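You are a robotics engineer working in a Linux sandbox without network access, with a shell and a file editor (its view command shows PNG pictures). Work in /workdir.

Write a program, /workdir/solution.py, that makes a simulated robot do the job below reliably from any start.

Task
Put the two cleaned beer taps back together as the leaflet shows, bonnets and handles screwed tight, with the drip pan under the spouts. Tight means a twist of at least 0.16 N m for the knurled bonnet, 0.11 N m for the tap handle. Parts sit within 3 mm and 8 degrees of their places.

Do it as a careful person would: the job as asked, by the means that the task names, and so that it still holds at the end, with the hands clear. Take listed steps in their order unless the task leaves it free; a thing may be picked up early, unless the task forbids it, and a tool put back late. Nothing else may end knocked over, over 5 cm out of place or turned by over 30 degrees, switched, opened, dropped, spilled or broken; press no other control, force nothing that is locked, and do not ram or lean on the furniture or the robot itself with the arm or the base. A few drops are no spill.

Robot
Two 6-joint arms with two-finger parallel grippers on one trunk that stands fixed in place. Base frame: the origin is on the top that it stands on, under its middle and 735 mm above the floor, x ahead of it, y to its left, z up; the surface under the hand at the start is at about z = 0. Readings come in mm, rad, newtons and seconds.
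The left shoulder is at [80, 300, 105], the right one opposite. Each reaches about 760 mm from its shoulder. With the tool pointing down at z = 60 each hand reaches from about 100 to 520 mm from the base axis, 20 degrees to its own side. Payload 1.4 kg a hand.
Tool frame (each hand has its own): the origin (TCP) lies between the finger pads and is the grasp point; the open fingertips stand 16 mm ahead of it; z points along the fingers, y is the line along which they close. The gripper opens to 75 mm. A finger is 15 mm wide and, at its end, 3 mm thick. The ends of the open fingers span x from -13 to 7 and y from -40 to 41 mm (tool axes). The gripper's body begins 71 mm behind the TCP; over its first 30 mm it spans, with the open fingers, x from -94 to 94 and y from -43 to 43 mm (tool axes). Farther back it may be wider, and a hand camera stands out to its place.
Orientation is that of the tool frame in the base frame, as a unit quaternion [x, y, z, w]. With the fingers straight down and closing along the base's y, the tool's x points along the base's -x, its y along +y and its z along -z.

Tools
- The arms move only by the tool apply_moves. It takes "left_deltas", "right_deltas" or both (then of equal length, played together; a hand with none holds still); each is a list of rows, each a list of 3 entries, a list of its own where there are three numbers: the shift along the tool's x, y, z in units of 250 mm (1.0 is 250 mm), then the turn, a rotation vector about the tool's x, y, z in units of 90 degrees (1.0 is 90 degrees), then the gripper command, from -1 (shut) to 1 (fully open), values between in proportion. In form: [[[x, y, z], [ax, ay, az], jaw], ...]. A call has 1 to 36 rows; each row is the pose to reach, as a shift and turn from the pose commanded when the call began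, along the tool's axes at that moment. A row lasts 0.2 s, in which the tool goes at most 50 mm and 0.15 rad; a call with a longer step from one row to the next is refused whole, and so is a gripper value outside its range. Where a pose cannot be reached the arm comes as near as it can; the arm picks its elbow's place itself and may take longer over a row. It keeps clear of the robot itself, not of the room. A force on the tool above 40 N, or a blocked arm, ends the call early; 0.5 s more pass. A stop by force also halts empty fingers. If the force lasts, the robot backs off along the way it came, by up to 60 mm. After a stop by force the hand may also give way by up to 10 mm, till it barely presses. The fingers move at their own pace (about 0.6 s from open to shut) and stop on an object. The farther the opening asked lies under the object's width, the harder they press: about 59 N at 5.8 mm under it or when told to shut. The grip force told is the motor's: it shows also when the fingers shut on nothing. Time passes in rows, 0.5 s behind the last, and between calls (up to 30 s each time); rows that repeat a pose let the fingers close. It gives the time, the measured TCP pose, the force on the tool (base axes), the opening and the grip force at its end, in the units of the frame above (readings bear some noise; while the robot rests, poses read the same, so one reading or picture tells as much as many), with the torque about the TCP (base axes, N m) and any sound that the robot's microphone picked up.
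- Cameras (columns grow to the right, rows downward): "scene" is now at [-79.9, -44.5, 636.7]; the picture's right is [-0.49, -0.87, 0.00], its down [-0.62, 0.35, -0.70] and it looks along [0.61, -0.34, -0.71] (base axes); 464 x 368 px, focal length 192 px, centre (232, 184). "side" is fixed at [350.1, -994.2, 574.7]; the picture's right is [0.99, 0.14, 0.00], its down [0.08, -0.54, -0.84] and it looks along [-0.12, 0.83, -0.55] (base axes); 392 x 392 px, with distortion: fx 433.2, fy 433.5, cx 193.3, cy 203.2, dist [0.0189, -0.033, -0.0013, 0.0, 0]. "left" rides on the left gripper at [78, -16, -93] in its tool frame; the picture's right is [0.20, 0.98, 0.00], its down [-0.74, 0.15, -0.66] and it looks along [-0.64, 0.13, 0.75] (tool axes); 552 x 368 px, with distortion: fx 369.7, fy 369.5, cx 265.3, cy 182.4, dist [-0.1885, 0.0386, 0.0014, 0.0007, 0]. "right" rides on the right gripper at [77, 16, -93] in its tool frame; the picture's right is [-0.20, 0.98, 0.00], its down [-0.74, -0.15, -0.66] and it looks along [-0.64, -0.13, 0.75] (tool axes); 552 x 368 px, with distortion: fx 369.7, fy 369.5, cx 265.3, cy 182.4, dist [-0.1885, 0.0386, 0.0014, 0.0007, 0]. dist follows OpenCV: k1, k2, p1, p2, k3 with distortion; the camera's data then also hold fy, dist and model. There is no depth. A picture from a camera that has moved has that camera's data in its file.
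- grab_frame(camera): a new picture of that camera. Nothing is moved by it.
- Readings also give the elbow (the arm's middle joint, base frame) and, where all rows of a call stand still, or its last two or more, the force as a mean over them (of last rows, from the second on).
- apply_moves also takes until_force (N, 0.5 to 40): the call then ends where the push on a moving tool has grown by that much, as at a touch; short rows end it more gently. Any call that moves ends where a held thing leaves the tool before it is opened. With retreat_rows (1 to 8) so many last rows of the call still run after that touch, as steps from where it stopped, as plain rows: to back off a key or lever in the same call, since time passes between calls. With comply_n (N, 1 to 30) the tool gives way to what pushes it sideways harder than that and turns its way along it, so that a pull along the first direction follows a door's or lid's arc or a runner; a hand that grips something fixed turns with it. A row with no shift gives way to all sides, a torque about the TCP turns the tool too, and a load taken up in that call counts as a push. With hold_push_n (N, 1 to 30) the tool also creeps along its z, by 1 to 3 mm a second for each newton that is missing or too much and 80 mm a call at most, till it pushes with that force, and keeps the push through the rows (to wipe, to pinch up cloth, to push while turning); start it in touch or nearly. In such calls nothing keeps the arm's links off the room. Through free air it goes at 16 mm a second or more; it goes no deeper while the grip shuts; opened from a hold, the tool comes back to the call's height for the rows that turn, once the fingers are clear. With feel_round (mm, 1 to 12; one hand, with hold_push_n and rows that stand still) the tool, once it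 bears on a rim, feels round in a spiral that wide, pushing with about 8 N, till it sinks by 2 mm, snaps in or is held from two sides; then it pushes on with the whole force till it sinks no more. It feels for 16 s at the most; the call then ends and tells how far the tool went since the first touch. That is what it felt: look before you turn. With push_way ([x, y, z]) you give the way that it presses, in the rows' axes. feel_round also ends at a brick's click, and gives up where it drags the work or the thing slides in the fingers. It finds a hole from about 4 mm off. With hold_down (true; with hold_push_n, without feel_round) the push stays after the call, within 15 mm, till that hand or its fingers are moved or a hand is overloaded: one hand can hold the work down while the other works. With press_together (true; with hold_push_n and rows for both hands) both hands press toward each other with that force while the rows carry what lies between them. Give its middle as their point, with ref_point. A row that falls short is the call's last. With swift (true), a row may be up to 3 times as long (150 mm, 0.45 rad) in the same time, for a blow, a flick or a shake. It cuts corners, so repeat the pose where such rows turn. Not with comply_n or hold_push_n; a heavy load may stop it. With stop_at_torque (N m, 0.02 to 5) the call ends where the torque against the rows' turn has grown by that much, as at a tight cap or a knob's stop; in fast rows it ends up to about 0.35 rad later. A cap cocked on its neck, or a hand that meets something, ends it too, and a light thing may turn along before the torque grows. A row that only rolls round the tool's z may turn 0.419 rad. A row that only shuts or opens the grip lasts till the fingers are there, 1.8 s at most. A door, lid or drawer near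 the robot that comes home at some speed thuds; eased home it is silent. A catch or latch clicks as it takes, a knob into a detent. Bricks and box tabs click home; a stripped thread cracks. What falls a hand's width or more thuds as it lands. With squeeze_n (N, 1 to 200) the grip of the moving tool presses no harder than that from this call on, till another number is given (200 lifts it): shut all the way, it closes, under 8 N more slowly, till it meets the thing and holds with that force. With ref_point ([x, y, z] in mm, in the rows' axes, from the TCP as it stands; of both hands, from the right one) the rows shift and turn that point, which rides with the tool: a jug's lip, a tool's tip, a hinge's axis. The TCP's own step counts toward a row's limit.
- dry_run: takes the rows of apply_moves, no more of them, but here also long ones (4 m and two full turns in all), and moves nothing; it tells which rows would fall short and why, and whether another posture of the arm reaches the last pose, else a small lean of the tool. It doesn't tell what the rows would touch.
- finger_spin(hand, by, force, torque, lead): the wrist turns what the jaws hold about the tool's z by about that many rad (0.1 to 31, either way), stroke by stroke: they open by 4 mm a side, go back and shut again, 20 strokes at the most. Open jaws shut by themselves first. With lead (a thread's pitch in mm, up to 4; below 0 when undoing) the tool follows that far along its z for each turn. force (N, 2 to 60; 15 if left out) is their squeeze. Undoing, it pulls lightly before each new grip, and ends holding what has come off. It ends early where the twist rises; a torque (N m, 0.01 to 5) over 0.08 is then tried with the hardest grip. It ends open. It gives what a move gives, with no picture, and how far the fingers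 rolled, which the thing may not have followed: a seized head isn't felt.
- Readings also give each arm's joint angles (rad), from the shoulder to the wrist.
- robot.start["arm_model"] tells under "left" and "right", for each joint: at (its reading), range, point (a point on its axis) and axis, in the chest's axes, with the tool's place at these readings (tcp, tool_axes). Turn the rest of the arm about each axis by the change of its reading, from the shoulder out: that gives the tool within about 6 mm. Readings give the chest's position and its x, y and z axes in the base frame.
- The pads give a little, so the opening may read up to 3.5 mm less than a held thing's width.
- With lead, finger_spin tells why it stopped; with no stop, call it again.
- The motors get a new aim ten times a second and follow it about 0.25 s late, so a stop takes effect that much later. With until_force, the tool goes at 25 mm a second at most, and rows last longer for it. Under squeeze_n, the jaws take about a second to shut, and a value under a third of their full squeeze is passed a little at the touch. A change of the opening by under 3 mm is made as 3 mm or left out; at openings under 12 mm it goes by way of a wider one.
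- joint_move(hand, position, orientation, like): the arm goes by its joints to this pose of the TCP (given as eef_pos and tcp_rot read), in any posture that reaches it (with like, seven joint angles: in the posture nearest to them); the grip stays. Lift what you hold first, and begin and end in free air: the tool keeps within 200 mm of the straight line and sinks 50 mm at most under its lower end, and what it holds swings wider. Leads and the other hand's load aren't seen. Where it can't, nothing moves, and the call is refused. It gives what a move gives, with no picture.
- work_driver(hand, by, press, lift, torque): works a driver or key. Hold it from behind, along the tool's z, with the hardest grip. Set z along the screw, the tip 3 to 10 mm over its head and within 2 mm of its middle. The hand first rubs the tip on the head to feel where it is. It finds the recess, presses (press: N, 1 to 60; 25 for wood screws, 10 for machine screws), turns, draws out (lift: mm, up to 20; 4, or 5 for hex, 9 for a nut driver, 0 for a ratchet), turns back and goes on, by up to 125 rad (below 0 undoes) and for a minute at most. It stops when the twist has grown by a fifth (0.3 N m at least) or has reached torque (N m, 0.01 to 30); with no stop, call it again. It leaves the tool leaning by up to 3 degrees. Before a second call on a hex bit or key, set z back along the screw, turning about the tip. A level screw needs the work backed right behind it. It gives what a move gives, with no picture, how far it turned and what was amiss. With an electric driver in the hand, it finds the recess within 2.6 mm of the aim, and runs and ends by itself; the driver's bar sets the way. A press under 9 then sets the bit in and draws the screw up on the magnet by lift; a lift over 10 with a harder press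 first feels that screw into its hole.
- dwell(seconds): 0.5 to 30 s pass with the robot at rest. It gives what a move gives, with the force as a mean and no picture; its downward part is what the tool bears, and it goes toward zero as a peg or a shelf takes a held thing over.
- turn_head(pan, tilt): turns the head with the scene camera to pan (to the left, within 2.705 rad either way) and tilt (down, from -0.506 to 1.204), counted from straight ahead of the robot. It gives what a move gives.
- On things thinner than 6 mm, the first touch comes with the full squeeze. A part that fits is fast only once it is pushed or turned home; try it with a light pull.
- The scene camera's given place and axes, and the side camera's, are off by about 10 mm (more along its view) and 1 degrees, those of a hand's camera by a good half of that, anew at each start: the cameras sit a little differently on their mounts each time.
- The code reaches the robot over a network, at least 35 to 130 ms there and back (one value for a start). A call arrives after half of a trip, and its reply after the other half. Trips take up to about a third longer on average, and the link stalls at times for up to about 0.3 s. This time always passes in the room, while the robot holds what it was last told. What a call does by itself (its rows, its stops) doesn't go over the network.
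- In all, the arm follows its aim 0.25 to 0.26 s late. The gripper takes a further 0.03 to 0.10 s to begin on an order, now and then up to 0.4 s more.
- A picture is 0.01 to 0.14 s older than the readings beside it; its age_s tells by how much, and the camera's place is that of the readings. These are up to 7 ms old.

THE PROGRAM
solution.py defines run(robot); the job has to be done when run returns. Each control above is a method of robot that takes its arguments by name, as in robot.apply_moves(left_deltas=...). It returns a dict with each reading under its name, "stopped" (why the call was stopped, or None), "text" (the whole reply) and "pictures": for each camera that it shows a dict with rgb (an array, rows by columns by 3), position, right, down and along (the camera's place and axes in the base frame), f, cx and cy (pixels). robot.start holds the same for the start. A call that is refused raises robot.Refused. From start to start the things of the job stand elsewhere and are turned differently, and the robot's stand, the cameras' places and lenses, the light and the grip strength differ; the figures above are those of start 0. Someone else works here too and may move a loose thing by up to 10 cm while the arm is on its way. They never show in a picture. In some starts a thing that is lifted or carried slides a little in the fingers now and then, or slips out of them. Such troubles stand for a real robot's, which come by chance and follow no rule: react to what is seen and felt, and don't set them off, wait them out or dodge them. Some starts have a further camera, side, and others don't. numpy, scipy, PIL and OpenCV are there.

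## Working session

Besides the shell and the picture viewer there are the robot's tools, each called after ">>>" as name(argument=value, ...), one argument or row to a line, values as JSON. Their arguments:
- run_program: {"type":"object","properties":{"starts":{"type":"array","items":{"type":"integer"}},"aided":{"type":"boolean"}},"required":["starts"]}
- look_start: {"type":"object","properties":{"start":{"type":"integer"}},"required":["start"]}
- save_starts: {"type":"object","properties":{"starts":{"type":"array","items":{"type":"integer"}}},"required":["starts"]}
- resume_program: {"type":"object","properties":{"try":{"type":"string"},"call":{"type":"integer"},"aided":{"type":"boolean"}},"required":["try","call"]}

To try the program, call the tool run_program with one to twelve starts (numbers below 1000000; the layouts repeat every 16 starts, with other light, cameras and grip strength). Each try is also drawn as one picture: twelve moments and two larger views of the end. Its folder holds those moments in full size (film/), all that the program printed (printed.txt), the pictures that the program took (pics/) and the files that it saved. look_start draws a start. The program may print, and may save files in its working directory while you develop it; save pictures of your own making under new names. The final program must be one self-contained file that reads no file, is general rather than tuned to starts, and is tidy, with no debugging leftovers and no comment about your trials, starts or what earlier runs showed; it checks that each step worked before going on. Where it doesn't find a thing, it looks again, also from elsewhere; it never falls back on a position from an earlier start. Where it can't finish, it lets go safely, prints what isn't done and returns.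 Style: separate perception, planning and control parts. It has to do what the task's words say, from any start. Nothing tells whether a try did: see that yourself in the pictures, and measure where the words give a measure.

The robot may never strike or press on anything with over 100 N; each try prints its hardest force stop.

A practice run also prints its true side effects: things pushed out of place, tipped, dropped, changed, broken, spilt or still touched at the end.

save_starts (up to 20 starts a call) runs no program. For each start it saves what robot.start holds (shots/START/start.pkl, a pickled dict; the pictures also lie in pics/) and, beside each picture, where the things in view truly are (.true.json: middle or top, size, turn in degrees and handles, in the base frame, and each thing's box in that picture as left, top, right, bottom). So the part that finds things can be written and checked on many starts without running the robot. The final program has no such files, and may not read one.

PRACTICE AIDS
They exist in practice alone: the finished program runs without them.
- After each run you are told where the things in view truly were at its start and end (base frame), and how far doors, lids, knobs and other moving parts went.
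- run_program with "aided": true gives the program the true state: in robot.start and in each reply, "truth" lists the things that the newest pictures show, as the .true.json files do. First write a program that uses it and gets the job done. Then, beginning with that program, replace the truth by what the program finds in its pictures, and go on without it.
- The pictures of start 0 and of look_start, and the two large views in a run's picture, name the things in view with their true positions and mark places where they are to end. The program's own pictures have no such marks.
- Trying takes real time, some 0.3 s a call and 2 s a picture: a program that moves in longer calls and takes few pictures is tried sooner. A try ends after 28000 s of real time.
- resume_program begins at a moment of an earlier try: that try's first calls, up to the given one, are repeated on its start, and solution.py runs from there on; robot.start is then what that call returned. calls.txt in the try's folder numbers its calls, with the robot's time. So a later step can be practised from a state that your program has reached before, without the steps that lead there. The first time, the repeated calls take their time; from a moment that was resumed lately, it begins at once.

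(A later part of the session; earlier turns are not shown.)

```bash
cd /workdir && cat src/34_world.py src/40_plan.py
```

```text
# ======================================================================================
# Perception: where the things are, and what the arm's errors are
# ======================================================================================

STANDING = (0.1, 0.002, 0.002)
GOOD_MATCH = 0.5


class Thing:
    """A thing of some kind with its pose; match and seen tell how it showed in the last picture."""

    def __init__(self, kind, frame):
        self.kind, self.pose = kind, frame
        self.match, self.seen, self.sightings = 0.0, 0, 0

    @property
    def position(self):
        return self.pose[:3, 3]

    def point(self, x=0.0, y=0.0, z=0.0):
        return carry(self.pose, [x, y, z])

    def shows(self):
        return self.seen >= 10 and self.match >= GOOD_MATCH


class View:
    """A hand camera picture with the arm's state, and the pixels that the hand and its load cover."""

    def __init__(self, picture, joints, sense, fingers):
        self.picture, self.joints, self.sense = picture, joints, sense
        self.fingers = self.covered = fingers


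def outline_of(picture, camera, placed, covered=None, blockers=(), spacing=4):
    """The outline of (kind, pose) pairs, less what they, the blockers and the covered pixels hide."""
    eye = camera[:3, 3]
    points, tangents, owners, solids = [np.zeros((0, 3))], [np.zeros((0, 3))], [np.zeros(0, int)], []
    for index, (kind, frame) in enumerate(list(placed) + list(blockers)):
        local_eye = carry(inverse(frame), eye)
        for solid in SOLIDS[kind]:
            way = carry(frame, solid.centre) - eye
            distance = np.linalg.norm(way)
            if way @ camera[:3, 2] < 0.65 * distance - solid.radius:
                continue
            solids.append((solid, frame, way))
            if index < len(placed):
                spots, ways = solid.edges(local_eye, spacing * distance / picture.focal[0])
                points.append(carry(frame, spots))
                tangents.append(ways @ frame[:3, :3].T)
                owners.append(np.full(len(spots), index))
    outline = Outline(picture, camera, np.vstack(points), np.vstack(tangents), np.concatenate(owners))
    outline.keep(unit(outline.points - eye) @ camera[:3, 2] > 0.65).keep_seen(picture, covered)
    rays, hidden = unit(outline.points - eye), np.zeros(len(outline), bool)
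    for solid, frame, way in solids:
        near = ~hidden & (way @ way - (rays @ way) ** 2 < solid.radius ** 2)
        if near.any():
            back = inverse(frame)
            hidden[near] = solid.hides(carry(back, outline.points[near]), carry(back, eye))
    return outline.keep(~hidden)


def point_weights(outline, kinds):
    """Neighbouring edge points err alike, so each thing counts as a limited number of them."""
    counts = np.bincount(outline.owners, minlength=len(kinds))
    limits = np.array([{"stand": 90, "pan": 50}.get(kind, 25) for kind in kinds])
    return np.minimum(1, limits / np.maximum(counts, 1))[outline.owners]


class World:
    """A Kalman filter over the arm's errors and the poses of the things."""

    def __init__(self, arm):
        self.arm, self.things = arm, []
        self.covariance = np.diag(arm.spread ** 2)
        self.last_joints = arm.chain.rest

    def slot(self, thing):
        start = len(self.arm.errors) + 6 * self.things.index(thing)
        return slice(start, start + 6)

    def of_kind(self, kind):
        return [thing for thing in self.things if thing.kind == kind]

    def spread(self, thing):
        return np.sqrt(np.diag(self.covariance)[self.slot(thing)])

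    def _following(self, thing, leader):
        """The twist of a thing per twist of another one that carries it."""
        matrix = np.eye(6)
        matrix[:3, 3:] = cross(np.eye(3), thing.position - leader.position).T
        return matrix

    def add(self, thing, spread, on=None):
        size = len(self.covariance)
        grow = np.vstack([np.eye(size), np.zeros((6, size))])
        if on is not None:
            grow[size:, self.slot(on)] = self._following(thing, on)
        self.covariance = grow @ self.covariance @ grow.T
        self.covariance[size:, size:] += np.diag(np.square(spread))
        self.things.append(thing)
        return thing

    def remove(self, thing):
        kept = np.delete(np.arange(len(self.covariance)), self.slot(thing))
        self.covariance = self.covariance[np.ix_(kept, kept)]
        self.things.remove(thing)

    def loosen(self, thing, spread, riders=()):
        """Allows for a move of the thing, and of those that ride on it."""
        moves = np.zeros((len(self.covariance), 6))
        for each in (thing, *riders):
            moves[self.slot(each)] = self._following(each, thing) * spread
        self.covariance += moves @ moves.T

    def _let_drift(self, joints):
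        """The arm's unexplained errors change as it moves."""
        travel = np.abs(joints - self.last_joints)
        kept = np.full(6, 0.96 * np.exp(-travel.max() / 0.3))
        kept[0] *= np.exp(-travel[0] / 0.01)
        slot = self.arm.slot["drift"]
        self.arm.errors[slot] *= kept
        self.covariance[slot] *= kept[:, None]
        self.covariance[:, slot] *= kept
        self.covariance[slot, slot] += np.diag((1 - kept ** 2) * self.arm.spread[slot] ** 2)
        self.last_joints = joints

    def camera(self, view):
        return self.arm.camera(view.joints, view.sense)[0]

    def _outline(self, view, things, change):
        count = len(self.arm.errors)
        before = self.arm.errors
        self.arm.errors = before + change[:count]
        camera, twists = self.arm.camera(view.joints, view.sense)
        self.arm.errors = before
        placed = [(thing.kind, nudged(thing.pose, change[self.slot(thing)])) for thing in things]
        others = [(thing.kind, thing.pose) for thing in self.things if thing not in things]
        outline = outline_of(view.picture, camera, placed, view.covered, others)
        motion = np.zeros((len(outline), len(change)))
        motion[:, :count] = -outline.motion(camera[:3, 3]) @ twists
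        for index, thing in enumerate(things):
            own = outline.owners == index
            motion[own, self.slot(thing)] = outline.motion(placed[index][1][:3, 3])[own]
        return outline, motion, point_weights(outline, [thing.kind for thing in things])

    def _fit(self, view, things, covariance):
        """The score of the best fit under this covariance, and what fit_to_edges tells of it."""
        def outline_at(change):
            return self._outline(view, things, change)

        start = np.zeros(len(covariance))
        outline, motion, weights = outline_at(start)
        spread = np.percentile(np.sqrt(((motion @ covariance) * motion).sum(1)), 80) if len(outline) >= 10 else 0
        for reach, rolls in ((min(60, int(3 * spread)), np.arange(-4, 5) * 0.025), (10, (-0.015, 0, 0.015))) if spread > 5 else ():
            if len(outline) >= 10:
                start += change_for(best_shift(view.picture, outline, reach, view.covered, rolls), motion, covariance)
                outline, motion, weights = outline_at(start)
        for _ in range(int(spread > 1.5) + int(spread > 5)):
            if len(outline) >= 10:
                start += search_edges(view.picture, outline, motion, weights, covariance)
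                outline, motion, weights = outline_at(start)
        change, covariance, outline, trust = fit_to_edges(outline_at, view.picture, covariance, (1.4, 0.8), start)
        weights = point_weights(outline, [thing.kind for thing in things])
        return trust @ weights / (weights.sum() + 5), change, covariance, outline, trust

    def _doubted(self):
        """The covariance if the arm's errors were much less well known than the pictures so far suggest."""
        covariance, count = self.covariance.copy(), len(self.arm.errors)
        covariance[:count, :count] += np.diag((0.25 * self.arm.spread) ** 2)
        return covariance

    def observe(self, view, things=None):
        """Corrects the estimate by the edges of these things. Those that don't fit the picture are left out."""
        self._let_drift(view.joints)
        things = list(self.things if things is None else things)
        fit = self._fit(view, things, self.covariance)
        if fit[0] < 0.68 and len(fit[3]) > 100:
            fit = max(fit, self._fit(view, things, self._doubted()), key=lambda each: each[0] + 0.04 * (each is fit))
        while True:
            _, change, covariance, outline, trust = fit
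            for index, thing in enumerate(things):
                own = outline.owners == index
                thing.seen, thing.match = own.sum(), trust[own].mean() if own.any() else 0.0
            fitting = [thing for thing in things if thing.seen < 10 or thing.shows()]
            if len(fitting) == len(things):
                break
            if not fitting:
                return
            things = fitting
            fit = self._fit(view, things, self.covariance)
        self.arm.errors = self.arm.errors + change[:len(self.arm.errors)]
        for thing in self.things:
            thing.pose = nudged(thing.pose, change[self.slot(thing)])
        self.covariance = (covariance + covariance.T) / 2


class Load(Thing):
    """The part in the hand, with its pose in the tool frame. It may slide and swivel between the pads."""

    SLIP = np.array([1.0, 0.25, 1.0, 0.012, 0.03, 0.012])

    def __init__(self, kind, frame, grip_point):
        super().__init__(kind, frame)
        self.grip_point = grip_point
        self.covariance = np.diag((0.6 * self.SLIP) ** 2)

    def hulls(self):
        return [carry(self.pose, solid.corners()) for solid in SOLIDS[self.kind]]

    def _moved(self, change):
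        return shifted(turned(self.pose, self.grip_point, change[3:]), change[:3])

    def _fit(self, view, mount, covariance, reach):
        def outline_at(change):
            outline = outline_of(view.picture, mount, [(self.kind, self._moved(change))], view.fingers, spacing=3)
            return outline, outline.motion(self.grip_point + change[:3]), point_weights(outline, [self.kind])

        start = np.zeros(6)
        outline, motion, weights = outline_at(start)
        if reach > 10 and len(outline) >= 10:
            start = change_for(best_shift(view.picture, outline, reach, view.fingers), motion, covariance)
            outline, motion, weights = outline_at(start)
        if reach and len(outline) >= 10:
            start += search_edges(view.picture, outline, motion, weights, covariance)
        change, covariance, outline, trust = fit_to_edges(outline_at, view.picture, covariance, (1.5, 0.8), start)
        if len(outline) < 10:
            return 0.0, 0.0, len(outline), change, covariance
        return clarity_near(view.picture, outline_at(change)[0], [(0, 0)])[0], trust.mean(), len(outline), change, covariance

    def observe(self, view, mount):
        """Corrects the pose by the picture, allowing for a slip if that suits it clearly better."""
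        steady = self._fit(view, mount, self.covariance + np.diag((0.2 * self.SLIP) ** 2), 0)
        loose = self.covariance + np.diag((self.SLIP * [3, 1, 3, 2, 4, 2]) ** 2)
        slipped = max((self._fit(view, mount, loose, reach) for reach in (10, 30)), key=lambda fit: fit[0])
        _, self.match, self.seen, change, covariance = slipped if slipped[0] > steady[0] + 0.05 else steady
        if self.shows():
            self.pose, self.covariance = self._moved(change), covariance
        view.covered = view.fingers | silhouette(view.picture, mount, self.hulls(), 3)


def tongue_scores(view, mount, lever, yaws):
    """How well the picture shows the tongue of the held lever at each of these turns about its stem."""
    shifts = grid(np.arange(-1.5, 1.6, 0.5), np.arange(-1.5, 1.6, 0.5))[:, :2]
    outlines = [outline_of(view.picture, mount, [("tongue", lever.pose @ upright(0, yaw))], view.fingers, [("lever", lever.pose)], 2) for yaw in yaws]
    return np.array([clarity_near(view.picture, outline, shifts).max() if len(outline) else 0.0 for outline in outlines])


# ======================================================================================
# Planning
# ======================================================================================

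def tool_pose(position, yaw, pitch):
    """The tool pointing down, its fingertips swung forward by the pitch, facing along the yaw."""
    return pose(position, rotation(UP * yaw) @ rotation([0, -pitch, 0]) @ np.diag([-1.0, 1.0, -1.0]))


def level(yaw):
    return np.array([np.cos(yaw), np.sin(yaw), 0.0])


SKINS = {kind: np.vstack([solid.skin() for solid in solids]) for kind, solids in SOLIDS.items()}
DIRECTIONS = unit(np.delete(np.indices((3, 3, 3)).reshape(3, -1).T - 1.0, 13, axis=0))
TRAVEL_GAP = 14.0


def leaned(tool, pivot, bearing, angle):
    """The tool swung about the pivot so that it points farther out along the bearing."""
    return turned(tool, pivot, -angle * level(bearing + np.pi / 2))


def holding(load, tool, position, axis=UP):
    """The tool pose nearest to the given one that has its load at this position, along this axis."""
    present = (tool @ load.pose)[:3, 2]
    tool = turned(tool, tool[:3, 3], unit(cross(present, axis)) * np.arccos(np.clip(present @ axis, -1, 1)))
    return shifted(tool, position - carry(tool, load.position))


class Room:
    """Tells how far the hand and its load keep from the things and the board."""

    def __init__(self, things, opening, load=None):
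        self.points = np.vstack([carry(thing.pose, SKINS[thing.kind]) for thing in things])
        pieces = finger_hulls(opening) + [WRIST.corners(), HAND_CAMERA.corners()] + (load.hulls() if load else [])
        pieces += [(FINGER_BASE.corners() + [0, opening / 2, 0]) * [1, side, 1] for side in (1, -1)]
        self.corners = np.vstack(pieces)
        self.pieces = []
        for piece in pieces:
            normals = np.unique(np.vstack([ConvexHull(piece).equations[:, :3], DIRECTIONS]).round(3), axis=0)
            self.pieces.append((piece.min(0) - 30, piece.max(0) + 30, normals, (piece @ normals.T).max(0)))

    def gap(self, tool):
        local = carry(inverse(tool), self.points)
        local = local[(np.abs(local) < 220).all(1)]
        gap = min(30.0, carry(tool, self.corners)[:, 2].min())
        for low, high, normals, extents in self.pieces:
            near = local[((local > low) & (local < high)).all(1)]
            if len(near):
                gap = min(gap, (near @ normals.T - extents).max(1).min())
        return gap


class Planner:
    """Turns true tool poses into joint angles and finds ways between them."""

    def __init__(self, world):
        self.world, self.arm, self.chain = world, world.arm, world.arm.chain
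        self.foot = self.chain.pivots[0] * [1, 1, 0]

    def bearing(self, point):
        return np.arctan2(point[1] - self.foot[1], point[0] - self.foot[0])

    def joints_for(self, tool, guess=None, margin=0.025):
        """The joint angles for this pose, or None if it is out of reach."""
        if guess is None:
            bearing = self.bearing(tool[:3, 3])
            roll = wrapped(bearing - np.arctan2(tool[1, 1], tool[0, 1]) + np.pi / 2)
            guess = self.arm.USUAL_POSTURE + [bearing, 0, 0, 0, 0, roll]
        joints = self.chain.solve(tool, guess, self.arm.forward)
        return joints if joints is not None and self.chain.margin(joints) >= margin and self._spares_itself(joints) else None

    def _spares_itself(self, joints):
        tool, pivots, _ = self.chain.forward(joints)
        trunk = np.vstack([np.linspace(self.foot, pivots[1], 5), np.linspace(pivots[1], pivots[2], 12)])
        return np.linalg.norm(trunk - carry(tool, self.arm.mount[:3, 3]), axis=1).min() > 90

    def nearest(self, tool, margin=0.05):
        """Joint angles for this position, with the tool leaned no more than its reach requires; or None."""
        for angle in sorted(np.radians(np.arange(-20, 41, 2)), key=abs):
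            joints = self.joints_for(leaned(tool, tool[:3, 3], self.bearing(tool[:3, 3]), angle), margin=margin)
            if joints is not None:
                return joints
        return None

    def _ways_out(self, joints):
        """Ways from a pose into free air: none, straight up, and up and back toward the arm's foot."""
        tool = self.arm.forward(joints)[0]
        outward = level(self.bearing(tool[:3, 3]))
        back = -outward * max(0.0, (tool[:3, 3] - self.foot) @ outward - 200)
        lists = [[UP * rise] for rise in (25, 60, 100, 150, 200)]
        lists += [[UP * rise, UP * rise + back] for rise in (25, 70, 120)] + [[back], [back, back + UP * 110]]
        ways = [[self.nearest(shifted(tool, shift)) for shift in shifts] for shifts in lists]
        return [[joints]] + [[joints] + way for way in ways if all(stop is not None for stop in way)]

    def route(self, start, goal, room):
        """The shortest clear way between two postures, as a list of postures after the first."""
        ends = [self.arm.forward(joints)[0] for joints in (start, goal)]
        end_gaps, known = [room.gap(end) - 1.5 for end in ends], {}

        def clear(first, second):
            key = (id(first), id(second))
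            if key not in known:
                steps = np.linspace(first, second, 2 + int(np.abs(second - first).max() / 0.03))
                tools = (self.arm.forward(joints)[0] for joints in steps)
                known[key] = all(room.gap(tool) >= min(TRAVEL_GAP, *(gap + 0.15 * np.linalg.norm((tool - end)[:3, 3]) for gap, end in zip(end_gaps, ends)))
                                 for tool in tools)
            return known[key]

        if clear(start, goal):
            return [goal]
        ways_in = self._ways_out(goal)
        ways = [out + back[::-1] for out in self._ways_out(start) for back in ways_in]
        for way in sorted(ways, key=lambda way: np.abs(np.diff(way, axis=0) * [1.5, 1.5, 1, 0.5, 0.5, 0.3]).max(1).sum()):
            if all(clear(first, second) for first, second in zip(way, way[1:])):
                return way[1:]
        raise Trouble("there is no clear way")

    def least_pitch(self, tools_at, wish):
        """The smallest pitch from the wish on at which all of tools_at(pitch) are within reach."""
        for pitch in wish + np.radians(np.arange(0, 40)):
            if all(self.joints_for(tool, margin=0.045) is not None for tool in tools_at(pitch)):
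                return pitch
        raise Trouble("a place is out of reach")

    def survey(self, board, stand):
        """Poses for looking over the board, from the stand outward to either end."""
        ends = sorted(self.bearing(carry(board, [0, side * BOARD_SIZE[1] / 2, 0])) for side in (1, -1))
        middle = self.bearing(stand[:3, 3])
        outward = [np.linspace(middle, end, 4)[1:] for end in (ends[1] - 0.1, ends[0] + 0.05)]
        stops = [(middle, 205, 16), (middle, 165, 6)]
        for bearings in outward:
            stops += [(bearing, 205, 18) for bearing in bearings] + [(bearing + 0.1, 165, 6) for bearing in bearings[::-1]]
        return [tool_pose(self.foot + 215 * level(bearing) + UP * height, bearing, np.radians(pitch)) for bearing, height, pitch in stops]
```

```bash
cd /workdir && cut -c1-260 runs/015_start2/trace.txt | grep -v shake | head -150
```

```text
[2|258] look [ 347.8 -424.8  129.9] corr [-0.4 -0.2 -0.3 -0.2  1.2 -1.9] st71 bo79 ha81 ho81 le76
[4|260] look [ 344.1 -424.3   85.8] corr [ 0.  -0.6 -0.2 -0.1 -0.1 -1.5] st74 bo79 ha83 ho81 pa73 le69
[5|266] glide err [ 0.6  0.2 -1.2  1.7 -3.8  1.7] F [-1.1  0.6 -0.3]
[6|266] look [ 348.5 -426.7   46.7] corr [ 0.5  0.2  0.1  0.4 -1.8  1.3] st75 bo80 ha82 ho77 pa73 le74
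[9|274] trim 3 [-0.19, 0.44, 0.67]
[10|277] grip (0, 20) 6.8 43.7
[11|277] look [ 349.  -426.7   44.6] corr [ 0.1  0.3 -0.1  0.1  0.3  1.3] st76 bo80 ho81 pa70 held [ 2.  -0.  25.1] [-11.6   0.1 -56.1] 0.76 26
[12|279] slide err [ 0.7 -0.3  3.  -3.7 -6.2 -0.5] F [-0.5  0.6 -4.4]
[13|279] look [ 348.1 -426.3   58.3] corr [-0.2  0.2 -0.3  0.5  1.4  0.7] st76 bo80 ho83 pa72 held [ 2.  -0.  24.9] [-11.3   0.  -56.2] 0.73 26
[14|280] slide err [ 2.  -1.   4.  -2.6 -7.7  0.2] F [-0.5  0.6 -5.2]
[15|280] look [ 346.  -425.3   62.2] corr [-0.1 -0.  -0.  -0.   0.2 -0.1] st75 bo80 ho83 pa74 held [ 2.1 -0.  24.8] [-11.2   0.1 -56.2] 0.75 26
[16|282] slide err [ 1.5 -0.6  3.8 -4.3 -9.7  0.8] F [-0.5  1.5 -4.7]
[17|282] look [ 344.5 -424.8   66.4] corr [ 0.1  0.   0.   0.1 -0.2 -0.2] st78 bo80 ho82 pa75 held [ 2.1 -0.1 24.7] [-11.1   0.2 -56.2] 0.75 26
[17|282] tongue 87.74891453181833 [0.48, 0.47, 0.37, 0.31, 0.3, 0.26, 0.25, 0.22, 0.22, 0.19, 0.26, 0.25, 0.25, 0.28, 0.29, 0.26, 0.29, 0.31, 0.41, 0.48]
[19|288] trim 0 [-0.17, 0.11, -0.67]
[20|290] dip 3.7127056124037168 at [ -22.7 -161.5   19.5] F [-3.9  2.3 -1. ]
[21|290] look [ 350.6 -427.    62.2] corr [ 0.5  0.3 -0.  -0.6 -0.7  2.4] st76 bo81 ho82 pa73 held [ 1.8 -0.2 25.3] [-12.    1.3 -56. ] 0.67 77
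[22|298] dip 17.8641499083658 at [ -25.  -160.1   21.5] F [-3.1  1.1  2. ]
[23|299] grip (30,) 29.6 0.1
[24|302] slide err [ 0.1  0.5  0.4  0.3  1.8 -0.5] F [-0.6 -0.1 -4.1]
[26|307] look [ 350.7 -430.7  133.9] corr [ 0.4 -0.3  0.7 -0.4 -6.4 -0.2] st74 ha81 ho81 pa71 le79
[28|308] look [ 348.1 -429.    88.2] corr [-0.5  0.3  0.2  2.1  0.2  0.2] st73 ha79 ho78 ho33 pa65 le74
[29|315] glide err [ 1.1 -0.3 -1.2 -0.8 -0.6 -1.9] F [-0.2 -0.5  0.7]
[30|315] look [ 350.6 -430.1   46.8] corr [-0.5 -0.7  0.2 -0.3 -0.4 -1.3] st75 ha82 ho75 pa58 le72
[32|321] trim 2 [0.13, 0.28, 0.25]
[33|324] grip (0, 20) 6.8 42.3
[34|324] look [ 352.2 -429.6   45.1] corr [ 0.5  0.3  0.  -0.4 -1.3  2. ] st80 ha81 ho77 pa59 held [ 2.3  0.1 25.2] [-13.9  -1.  -55.6] 0.75 27
[35|325] slide err [-0.2 -0.2  3.8 -4.3 -9.2 -0.4] F [-0.7 -0.2 -4.7]
[36|325] look [ 352.6 -430.    58.1] corr [ 0.3 -0.5 -0.2 -0.7 -0.5 -0.5] st82 ha79 ho79 pa68 held [ 2.3  0.1 25. ] [-13.7  -0.8 -55.6] 0.76 25
[37|327] slide err [ 0.2 -0.2  2.9 -1.9 -6.2 -0.2] F [-0.5 -0.5 -5.1]
[38|327] look [ 352.5 -429.9   63. ] corr [ 0.1 -0.1 -0.3  0.   0.1  0.4] st81 ha79 ho80 pa71 held [ 2.8  0.1 23.4] [-11.1  -0.2 -56.2] 0.76 27
[39|328] slide err [-0.2 -0.   1.7 -2.3 -2.9 -0.3] F [-0.7 -0.2 -3.4]
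[40|328] look [ 352.8 -429.7   69.5] corr [ 0.1  0.2  0.2  0.3 -0.8  0.6] st81 ha79 ho79 pa73 held [ 2.9  0.1 23.3] [-11.2   0.  -56.2] 0.77 28
[40|328] tongue 3.039162627822318 [0.55, 0.38, 0.23, 0.2, 0.24, 0.29, 0.27, 0.16, 0.17, 0.2, 0.18, 0.17, 0.18, 0.19, 0.23, 0.26, 0.19, 0.25, 0.25, 0.38]
[42|335] look [ 333.7 -314.4  202.3] corr [-0.4 -0.  -0.3  0.5  3.3 -1.6] st77 bo82 ha83 ha80 ho83 se83 held [ 3.1  0.2 22.7] [-10.4  -0.2 -56.3] 0.77 85
[44|337] look [ 368.6 -315.3  187. ] corr [ 0.3 -0.  -0.1  0.3 -0.5 -2.2] st78 bo81 ha83 ho83 se68 se84 held [ 3.2  0.2 22.9] [-10.9  -0.1 -56.3] 0.76 85
[46|343] trim 1 [0.09, 0.05, 0.91]
[47|348] dip 13.05996602051843 at [ -9.5 -48.1 129.2] F [-1.   0.3  0.7]
[48|348] look [ 366.6 -314.1  170.4] corr [-0.3  0.4 -0.  -0.6  1.   1.9] st78 bo80 ha83 ho83 se34 se84 held [ 3.2  0.2 23. ] [-11.   -0.1 -56.2] 0.69 85
[50|354] trim 2 [0.12, -0.26, -0.25]
[51|354] look [ 367.1 -313.7  170.5] corr [ 0.2  0.2 -0.1  0.3 -0.1  0.4] st79 bo81 ha83 ho83 se34 se84 held [ 3.1  0.2 22.9] [-10.8  -0.1 -56.3] 0.71 85
[56|368] trim 5 [-0.93, 0.24, -0.2]
[57|368] look [ 367.8 -314.3  170.6] corr [ 0.1  0.1 -0.1 -0.2 -0.2  0.5] st78 bo80 ha83 ho83 se36 se83 held [ 3.1  0.2 22.9] [-10.9   0.  -56.3] 0.7 86
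[62|383] trim 5 [0.04, 0.13, 0.11]
[63|388] dip 12.597269072252729 at [ -8.1 -48.3 117.8] F [-3.7 -0.3  0.4]
[63|388] lever short 1.228426464305599
[64|390] dip 5.827180414314853 at [ -7.6 -48.3 131.6] F [-5.1  0.6 -1. ]
[64|390] lever short 1.5733910495769692
[65|390] look [ 370.2 -314.6  155.1] corr [-0.3 -0.1  0.2 -0.3  0.1 -0.5] st78 bo78 ha83 ho82 se83 held [ 3.1  0.1 22.9] [-10.9  -0.  -56.2] 0.66 85
[66|392] grip (30,) 30.0 0.0
[67|392] look [ 370.7 -314.9  153. ] corr [ 0.2 -0.2  0.  -0.1 -0.6 -0.5] st77 bo81 ha82 ho82 se84 le57
[68|393] slide err [-0.8 -0.  -1.6  0.6 10.6  0.1] F [-7.6  0.5 -4.9]
[70|395] look [ 386.9 -315.   204.3] corr [-0.1  0.5  0.   0.7  0.4  0.5] st79 bo80 ha83 le61
[70|395] lever [ -8.8 -47.9 131.5] [ 0.7  2.  -0.5] 0.61 [('lever', [372.0, -308.0, 152.0], -90.0, 0, [121.0, 183.0])]
[70|395] CHECKPOINT lever-1 call 70
[72|401] look [ 352.1 -107.5  134.4] corr [ 0.2 -1.  -0.  -1.9  0.6  0.2] st70 ha81 ho82 bo82 pa74 le74
[74|402] look [ 348.4 -109.3   84.9] corr [ 0.  -0.6 -1.  -2.1  2.  -1.8] st71 ha81 ho78 bo81 pa62 le69
[75|408] glide err [ 1.   1.  -3.2 -2.3 -0.5  0.1] F [-1.1 -0.8  0.8]
[76|408] look [ 351.6 -105.8   49.3] corr [ 0.4  0.8  0.8  2.7 -3.1  1.3] st71 ha77 ho78 bo80 pa65 le74
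[78|413] trim 2 [0.48, -0.13, -0.4]
[79|416] grip (0, 20) 6.8 39.3
[80|416] look [ 352.  -105.6   45.4] corr [ 0.3 -0.1 -0.2  0.2 -0.1 -0.8] st70 ha81 ho78 bo81 pa63 held [ 2.  -0.  25.9] [-13.8   0.1 -55.6] 0.81 27
[81|418] slide err [ 0.7  0.7  4.6  5.3 -6.5  0.1] F [-0.1  0.1 -5.3]
[82|418] look [ 351.2 -106.4   57.5] corr [-0.1 -0.2 -0.3 -1.   0.8  0.2] st72 ha81 ho78 bo81 pa66 held [ 2.  -0.  25.7] [-13.3   0.2 -55.7] 0.82 26
[83|419] slide err [ 1.3  0.5  4.5  3.8 -6.3  0.7] F [-0.1 -1.6 -4.5]
[84|419] look [ 349.8 -106.9   60.8] corr [-0.1  0.  -0.2 -0.3  0.6 -0.2] st72 ha81 ho77 bo82 pa72 held [ 2.1 -0.  25.6] [-13.2   0.2 -55.7] 0.81 26
[85|421] slide err [ 1.5  1.5  4.1  6.8 -8.6  1.4] F [-1.2 -0.3 -5.3]
[86|421] look [ 348.  -108.3   65. ] corr [-0.3  0.1  0.3 -0.4 -0.3  1.2] st72 ha81 ho79 bo81 pa66 held [ 2.1 -0.  25.5] [-13.3   0.2 -55.7] 0.79 27
[86|421] tongue -8.45926408799811 [0.2, 0.2, 0.18, 0.23, 0.31, 0.27, 0.19, 0.22, 0.3, 0.56, 0.54, 0.36, 0.3, 0.26, 0.29, 0.32, 0.29, 0.25, 0.26, 0.21]
[88|425] look [ 333.2 -225.9  205.1] corr [-0.2  0.3  1.2  1.6 -3.7  0.3] st73 ha82 ha84 ho83 bo84 le61 held [ 2.2 -0.2 25.5] [-13.4   1.  -55.7] 0.74 82
[90|427] look [ 366.8 -218.2  188.9] corr [ 0.  -0.2 -0.7 -0.7  2.3  0.4] st77 ha84 se39 le57 held [ 2.3 -0.2 24.8] [-11.8   1.6 -56. ] 0.79 84
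[93|437] trim 1 [0.35, -0.31, -0.59]
[94|442] dip 14.585547991665948 at [ -9.5  48.  128.3] F [-2.4  0.2 -0.5]
[95|442] look [ 366.4 -219.2  171. ] corr [-0.   0.2 -0.1 -0.2  0.2  1. ] st77 ha84 se28 le61 held [ 2.4 -0.2 24.4] [-11.4   2.  -56.1] 0.66 84
[100|457] trim 5 [-0.58, -0.82, -0.22]
[101|457] look [ 367.4 -219.1  171.3] corr [ 0.2 -0.4  0.1  0.1 -0.5 -1.2] st75 ha84 se31 le60 held [ 2.5 -0.2 24.3] [-11.2   2.1 -56.2] 0.61 80
[104|466] trim 3 [-0.18, 0.01, 0.19]
[105|466] look [ 366.9 -219.6  171.1] corr [ 0.  -0.2 -0.1 -0.4  0.1 -0.4] st76 ha84 se26 le61 held [ 2.5 -0.1 24.4] [-11.6   2.1 -56.1] 0.7 81
[106|471] dip 11.938512831493384 at [ -8.   47.2 119.7] F [-3.4 -2.   0.3]
[106|471] lever short 3.132373418935842
[107|475] dip 7.730814067450808 at [ -7.6  46.9 136.5] F [-6.1 -1.6  0.6]
[107|475] lever short 6.501673426490385
[108|475] look [ 369.6 -219.7  161.4] corr [-0.2  0.3  0.3 -0.1 -0.3  1.2] st74 ha83 le58 held [ 2.5 -0.1 24.2] [-11.4   2.3 -56.1] 0.56 81
[109|476] grip (30,) 29.6 0.1
[110|476] look [ 370.5 -219.6  156.7] corr [-0.1 -0.1 -0.1 -0.4  0.5  0. ] st74 ha84 le60 le70
[111|478] slide err [ 0.1  0.  -2.  -2.1  8.2 -0.3] F [-7.6 -2.7 -5.7]
[113|479] look [ 384.5 -216.   209.2] corr [ 0.  -0.   0.2  0.8 -0.7 -0.9] st78 ha84 le55 le68
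[113|479] lever [ -8.5  47.7 129.2] [ 0.7  4.  -0.6] 0.68 [('lever', [372.0, -212.0, 152.0], -89.0, 0, [121.0, 183.0]), ('lever', [372.0, -308.0, 152.0], -90.0, 0, [121.0, 183.0])]
[113|479] CHECKPOINT lever1 call 113
[115|485] look [ 270.6 -486.8   81.7] corr [-0.   0.4 -0.5  2.5  0.5 -1.3] bo81 ha82 ho83 ri81
[117|486] look [ 269.6 -485.1   37.8] corr [-0.5 -0.8 -0.  -1.   0.3 -3.3] bo76 ha84 ho84 ri79
[118|489] glide err [ 0.4 -0.3 -1.2 -5.8 -1.4  0.8] F [0.4 0.1 1.2]
[119|489] look [ 274.2 -487.5   25.3] corr [ 1.   0.6  0.3 -0.1 -2.   3.8] bo80 ha84 ho83 ri78
[124|504] trim 5 [0.18, -0.72, 0.78]
[125|506] grip (0, 12) 16.7 10.1
[126|506] look [ 273.4 -488.    23. ] corr [-0.1 -0.1 -0.1  0.1  0.2 -0.4] bo81 ha84 ho83 held [-0.6 -0.  15.9] [-12.   -0.1 -56. ] 0.75 67
[127|508] slide err [-0.5  0.7  1.2  3.3  3.2  0.3] F [ 0.2  0.3 -4.3]
[128|508] look [ 274.2 -488.4   41.8] corr [ 0.3  0.3 -0.   0.4 -0.3  1.5] bo76 ha84 ho83 held [-0.6 -0.  16. ] [-11.9  -0.2 -56.1] 0.73 67
[130|511] look [ 335.4 -315.5  217.5] corr [ 0.2 -1.   0.2 -1.5 -1.1 -3.3] st77 bo81 ha83 ho82 le55 le61 held [-0.7 -0.  16. ] [-12.2  -0.1 -56. ] 0.72 67
[132|512] look [ 367.2 -315.2  203.2] corr [-0.2  0.3 -0.1  0.6  1.1 -0.5] st78 bo80 ha83 le51 le57 held [-0.5 -0.  16. ] [-12.3  -0.1 -56. ] 0.68 67
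[133|516] trim 0 [0.28, -0.39, 0.72]
[134|518] dip 3.2774873475706556 at [-10.  -47.4 178.6] F [-3.5 -0.1 -2.3]
[135|518] look [ 364.8 -313.3  194.2] corr [ 0.2  0.2 -0.1  0.4 -0.  -0. ] st78 bo80 ha84 ho84 le62 le60 held [-0.7 -0.  16. ] [-12.4  -0.1 -55.9] 0.77 67
[137|524] trim 2 [0.27, -0.11, -0.23]
[138|524] look [ 364.9 -314.2  194.4] corr [-0.  -0.3  0.  -0.9  0.1 -0.5] st78 bo80 ha83 le59 le59 held [-0.7 -0.  16. ] [-12.4  -0.1 -55.9] 0.74 67
[139|529] dip 11.245925476052804 at [ -7.2 -48.5 169.7] F [-2.2  0.8  0.9]
[139|529] ring short 2.218268175489982
[140|529] look [ 367.6 -314.3  185.6] corr [-0.   0.2  0.1 -0.6 -0.3  1.2] st78 bo81 ha83 ho83 le58 le58 held [-0.7 -0.  16.1] [-12.5  -0.1 -55.9] 0.72 67
[141|530] grip (30,) 29.6 0.0
[142|530] look [ 367.9 -314.3  184.9] corr [-0.  -0.   0.1  0.  -0.1 -0. ] st77 bo81 ha83 ho83 le69 le57 ri59
[143|532] slide err [ 0.6 -0.   0.9  1.1 -1.2  0.4] F [-8.1  0.1 -5.7]
[145|532] look [ 382.6 -314.6  204.4] corr [-0.2 -0.2  0.2  0.1  0.  -1.1] st75 bo79 ha83 le63 le43 ri54
[145|532] ring [ -8.7 -47.9 136.5] [ 0.7  4.9 -2.1] 0.54 lever [ -8.8 -47.9 132.2] [ 0.6  0.1 -0. ] 0.63 [('lever', [372.0, -212.0, 152.0], -89.0, 0, [121.0, 183.0]), ('lever', [372.0, -308.0, 152.0], -90.0, 0, [121.0, 183.0]), ('ring', [372.0, -308.0, 146.0],
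[147|539] look [277.6 -42.1  84.2] corr [-0.1  0.2  0.5  1.  -1.3  2.8] ha83 ho83 bo82 ri80
[149|541] look [275.4 -46.6  37.8] corr [-0.9  0.  -1.1 -2.4  3.1  2.6] ha83 ho84 ri79
[150|544] glide err [ 0.7  0.9 -2.7  1.5 -1.3 -0.3] F [-0.7  0.3  1.1]
[151|544] look [278.3 -43.3  27.3] corr [ 0.2  0.   0.4  0.8 -0.8 -0.8] ha83 ho83 ri75
[156|558] trim 5 [0.05, -0.12, -0.17]
[157|560] grip (0, 12) 16.7 11.0
[158|560] look [278.5 -42.3  24.2] corr [-0.2  0.1 -0.2 -0.3  0.5  0.2] ha83 ho83 bo80 held [-0.1 -0.  16.5] [-12.5   0.  -55.9] 0.74 70
[159|562] slide err [0.2 0.5 2.3 0.9 0.4 0.9] F [-0.7  0.1 -4. ]
[160|562] look [278.2 -42.7  41.8] corr [-0.1  0.  -0.1 -0.1  0.1  0.4] ha83 ho83 bo81 held [-0.1 -0.1 16.6] [-12.4  -0.  -55.9] 0.72 70
[162|565] look [ 339.3 -227.9  215.7] corr [ 0.4 -0.5  0.4 -1.  -2.5  0.2] st72 ha84 bo84 le64 le74 ri61 held [-0.2 -0.1 16.6] [-12.6   0.  -55.9] 0.72 70
[164|566] look [ 367.8 -220.7  200.9] corr [-0.3 -1.  -0.2 -0.9  2.  -2.7] st75 ha84 le63 le71 ri64 held [-0.1 -0.1 16.7] [-12.7  -0.  -55.9] 0.69 70
[165|570] trim 0 [0.94, -0.3, 0.96]
[166|572] dip 3.040597004198702 at [ -8.5  47.3 176. ] F [-5.5 -2.  -3.5]
[167|572] look [ 367.6 -218.9  192.6] corr [ 0.1  1.   0.2  1.6 -1.3  2.5] st74 ha84 le70 le74 ri59 held [-0.2 -0.1 16.7] [-12.8  -0.  -55.9] 0.73 70
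[169|578] trim 2 [-0.22, -0.32, 0.06]
[170|578] look [ 368.7 -219.7  192.3] corr [ 0.2  0.  -0.2  0.   0.3 -0.5] st74 ha83 le69 le72 ri56 held [-0.3 -0.1 16.8] [-12.8  -0.  -55.8] 0.73 70
[171|583] dip 11.14780306585692 at [ -4.5  48.2 164.5] F [-3.7 -0.7 -2.1]
[171|583] ring short -0.15903193242215252
[172|583] look [ 371.8 -218.9  181.2] corr [ 0.  -0.1  0.1  0.3 -0.2  0.1] st75 ha84 bo83 le75 le61 ri61 held [-0.3 -0.1 16.8] [-12.8   0.  -55.8] 0.7 70
[173|584] grip (30,) 29.6 0.0
[174|584] look [ 371.8 -219.2  181.4] corr [ 0.   0.1  0.1  0.3 -0.2 -0.2] st76 ha84 bo83 le74 le75 ri60 ri73
[175|585] slide err [-1.  -0.2 -0.5 -0.4  1.8 -0.3] F [-7.9 -1.9 -6.6]
[177|586] look [ 387.7 -214.7  202.8] corr [-0.1 -0.4  0.1 -0.1  0.1 -1.4] st76 ha83 le80 le78 ri68 ri68
[177|586] ring [ -8.5  47.5 133.7] [0.6 0.7 1.3] 0.68 lever [ -8.5  47.7 129.5] [ 0.7  0.5 -0.3] 0.78 [('lever', [372.0, -212.0, 152.0], -90.0, 0, [121.0, 183.0]), ('ring', [372.0, -212.0, 146.0], -118.0, 0, [143.0, 149.0]), ('lever', [372.0, -308.0, 152.0], -
[177|586] CHECKPOINT rings call 177
[179|590] look [ 351.6 -504.1   91.7] corr [ 0.4  0.5 -0.3  1.3 -0.4 -0.3] bo81 ha81
[181|591] look [ 348.5 -500.2   43.5] corr [-0.4  0.4 -0.4  1.5  1.6  0.2] bo80 ha80 ho84
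[182|596] glide err [ 1.4 -1.3 -1.   0.6 -1.1 -0.2] F [-0.4  1.   0.7]
[183|596] look [ 352.2 -503.9   21. ] corr [ 0.5 -0.6  0.4 -1.2 -2.3 -1.1] bo77 ha81 ho83
[186|604] trim 3 [0.16, -0.29, 0.63]
[187|606] grip (0, 20) 34.6 17.9
[188|606] look [ 352.9 -504.8   19. ] corr [-0.1 -0.4  0.  -0.4 -0.2 -0.7] ha81 ho82 held [ 0.4  0.  18.9] [-12.7  -0.1 -55.9] 0.8 145
[189|608] slide err [ 0.6 -0.4  5.2 -5.4 -8.3  1.4] F [ 0.4  0.9 -5.1]
[190|608] look [ 352.1 -504.    33.5] corr [-0.2  0.4 -0.3  0.8  1.4  0.8] ha80 ho83 held [ 0.5  0.  18.8] [-12.8  -0.2 -55.9] 0.79 145
[192|614] look [ 332.4 -313.4  213.5] corr [-0.1  0.4  0.7  1.2 -2.2  0.6] st77 ha84 ha83 ho83 le82 ri48 ri82 held [ 0.6  0.  18.7] [-13.   -0.2 -55.8] 0.8 145
[194|616] look [ 365.9 -315.1  202.4] corr [ 0.1 -0.3 -0.6 -0.2  1.7 -1.7] st77 ha83 le69 le77 ri55 ri78 held [ 0.7  0.  18.7] [-13.1  -0.2 -55.8] 0.79 145
[196|622] trim 0 [-0.55, 0.58, 1.43]
```

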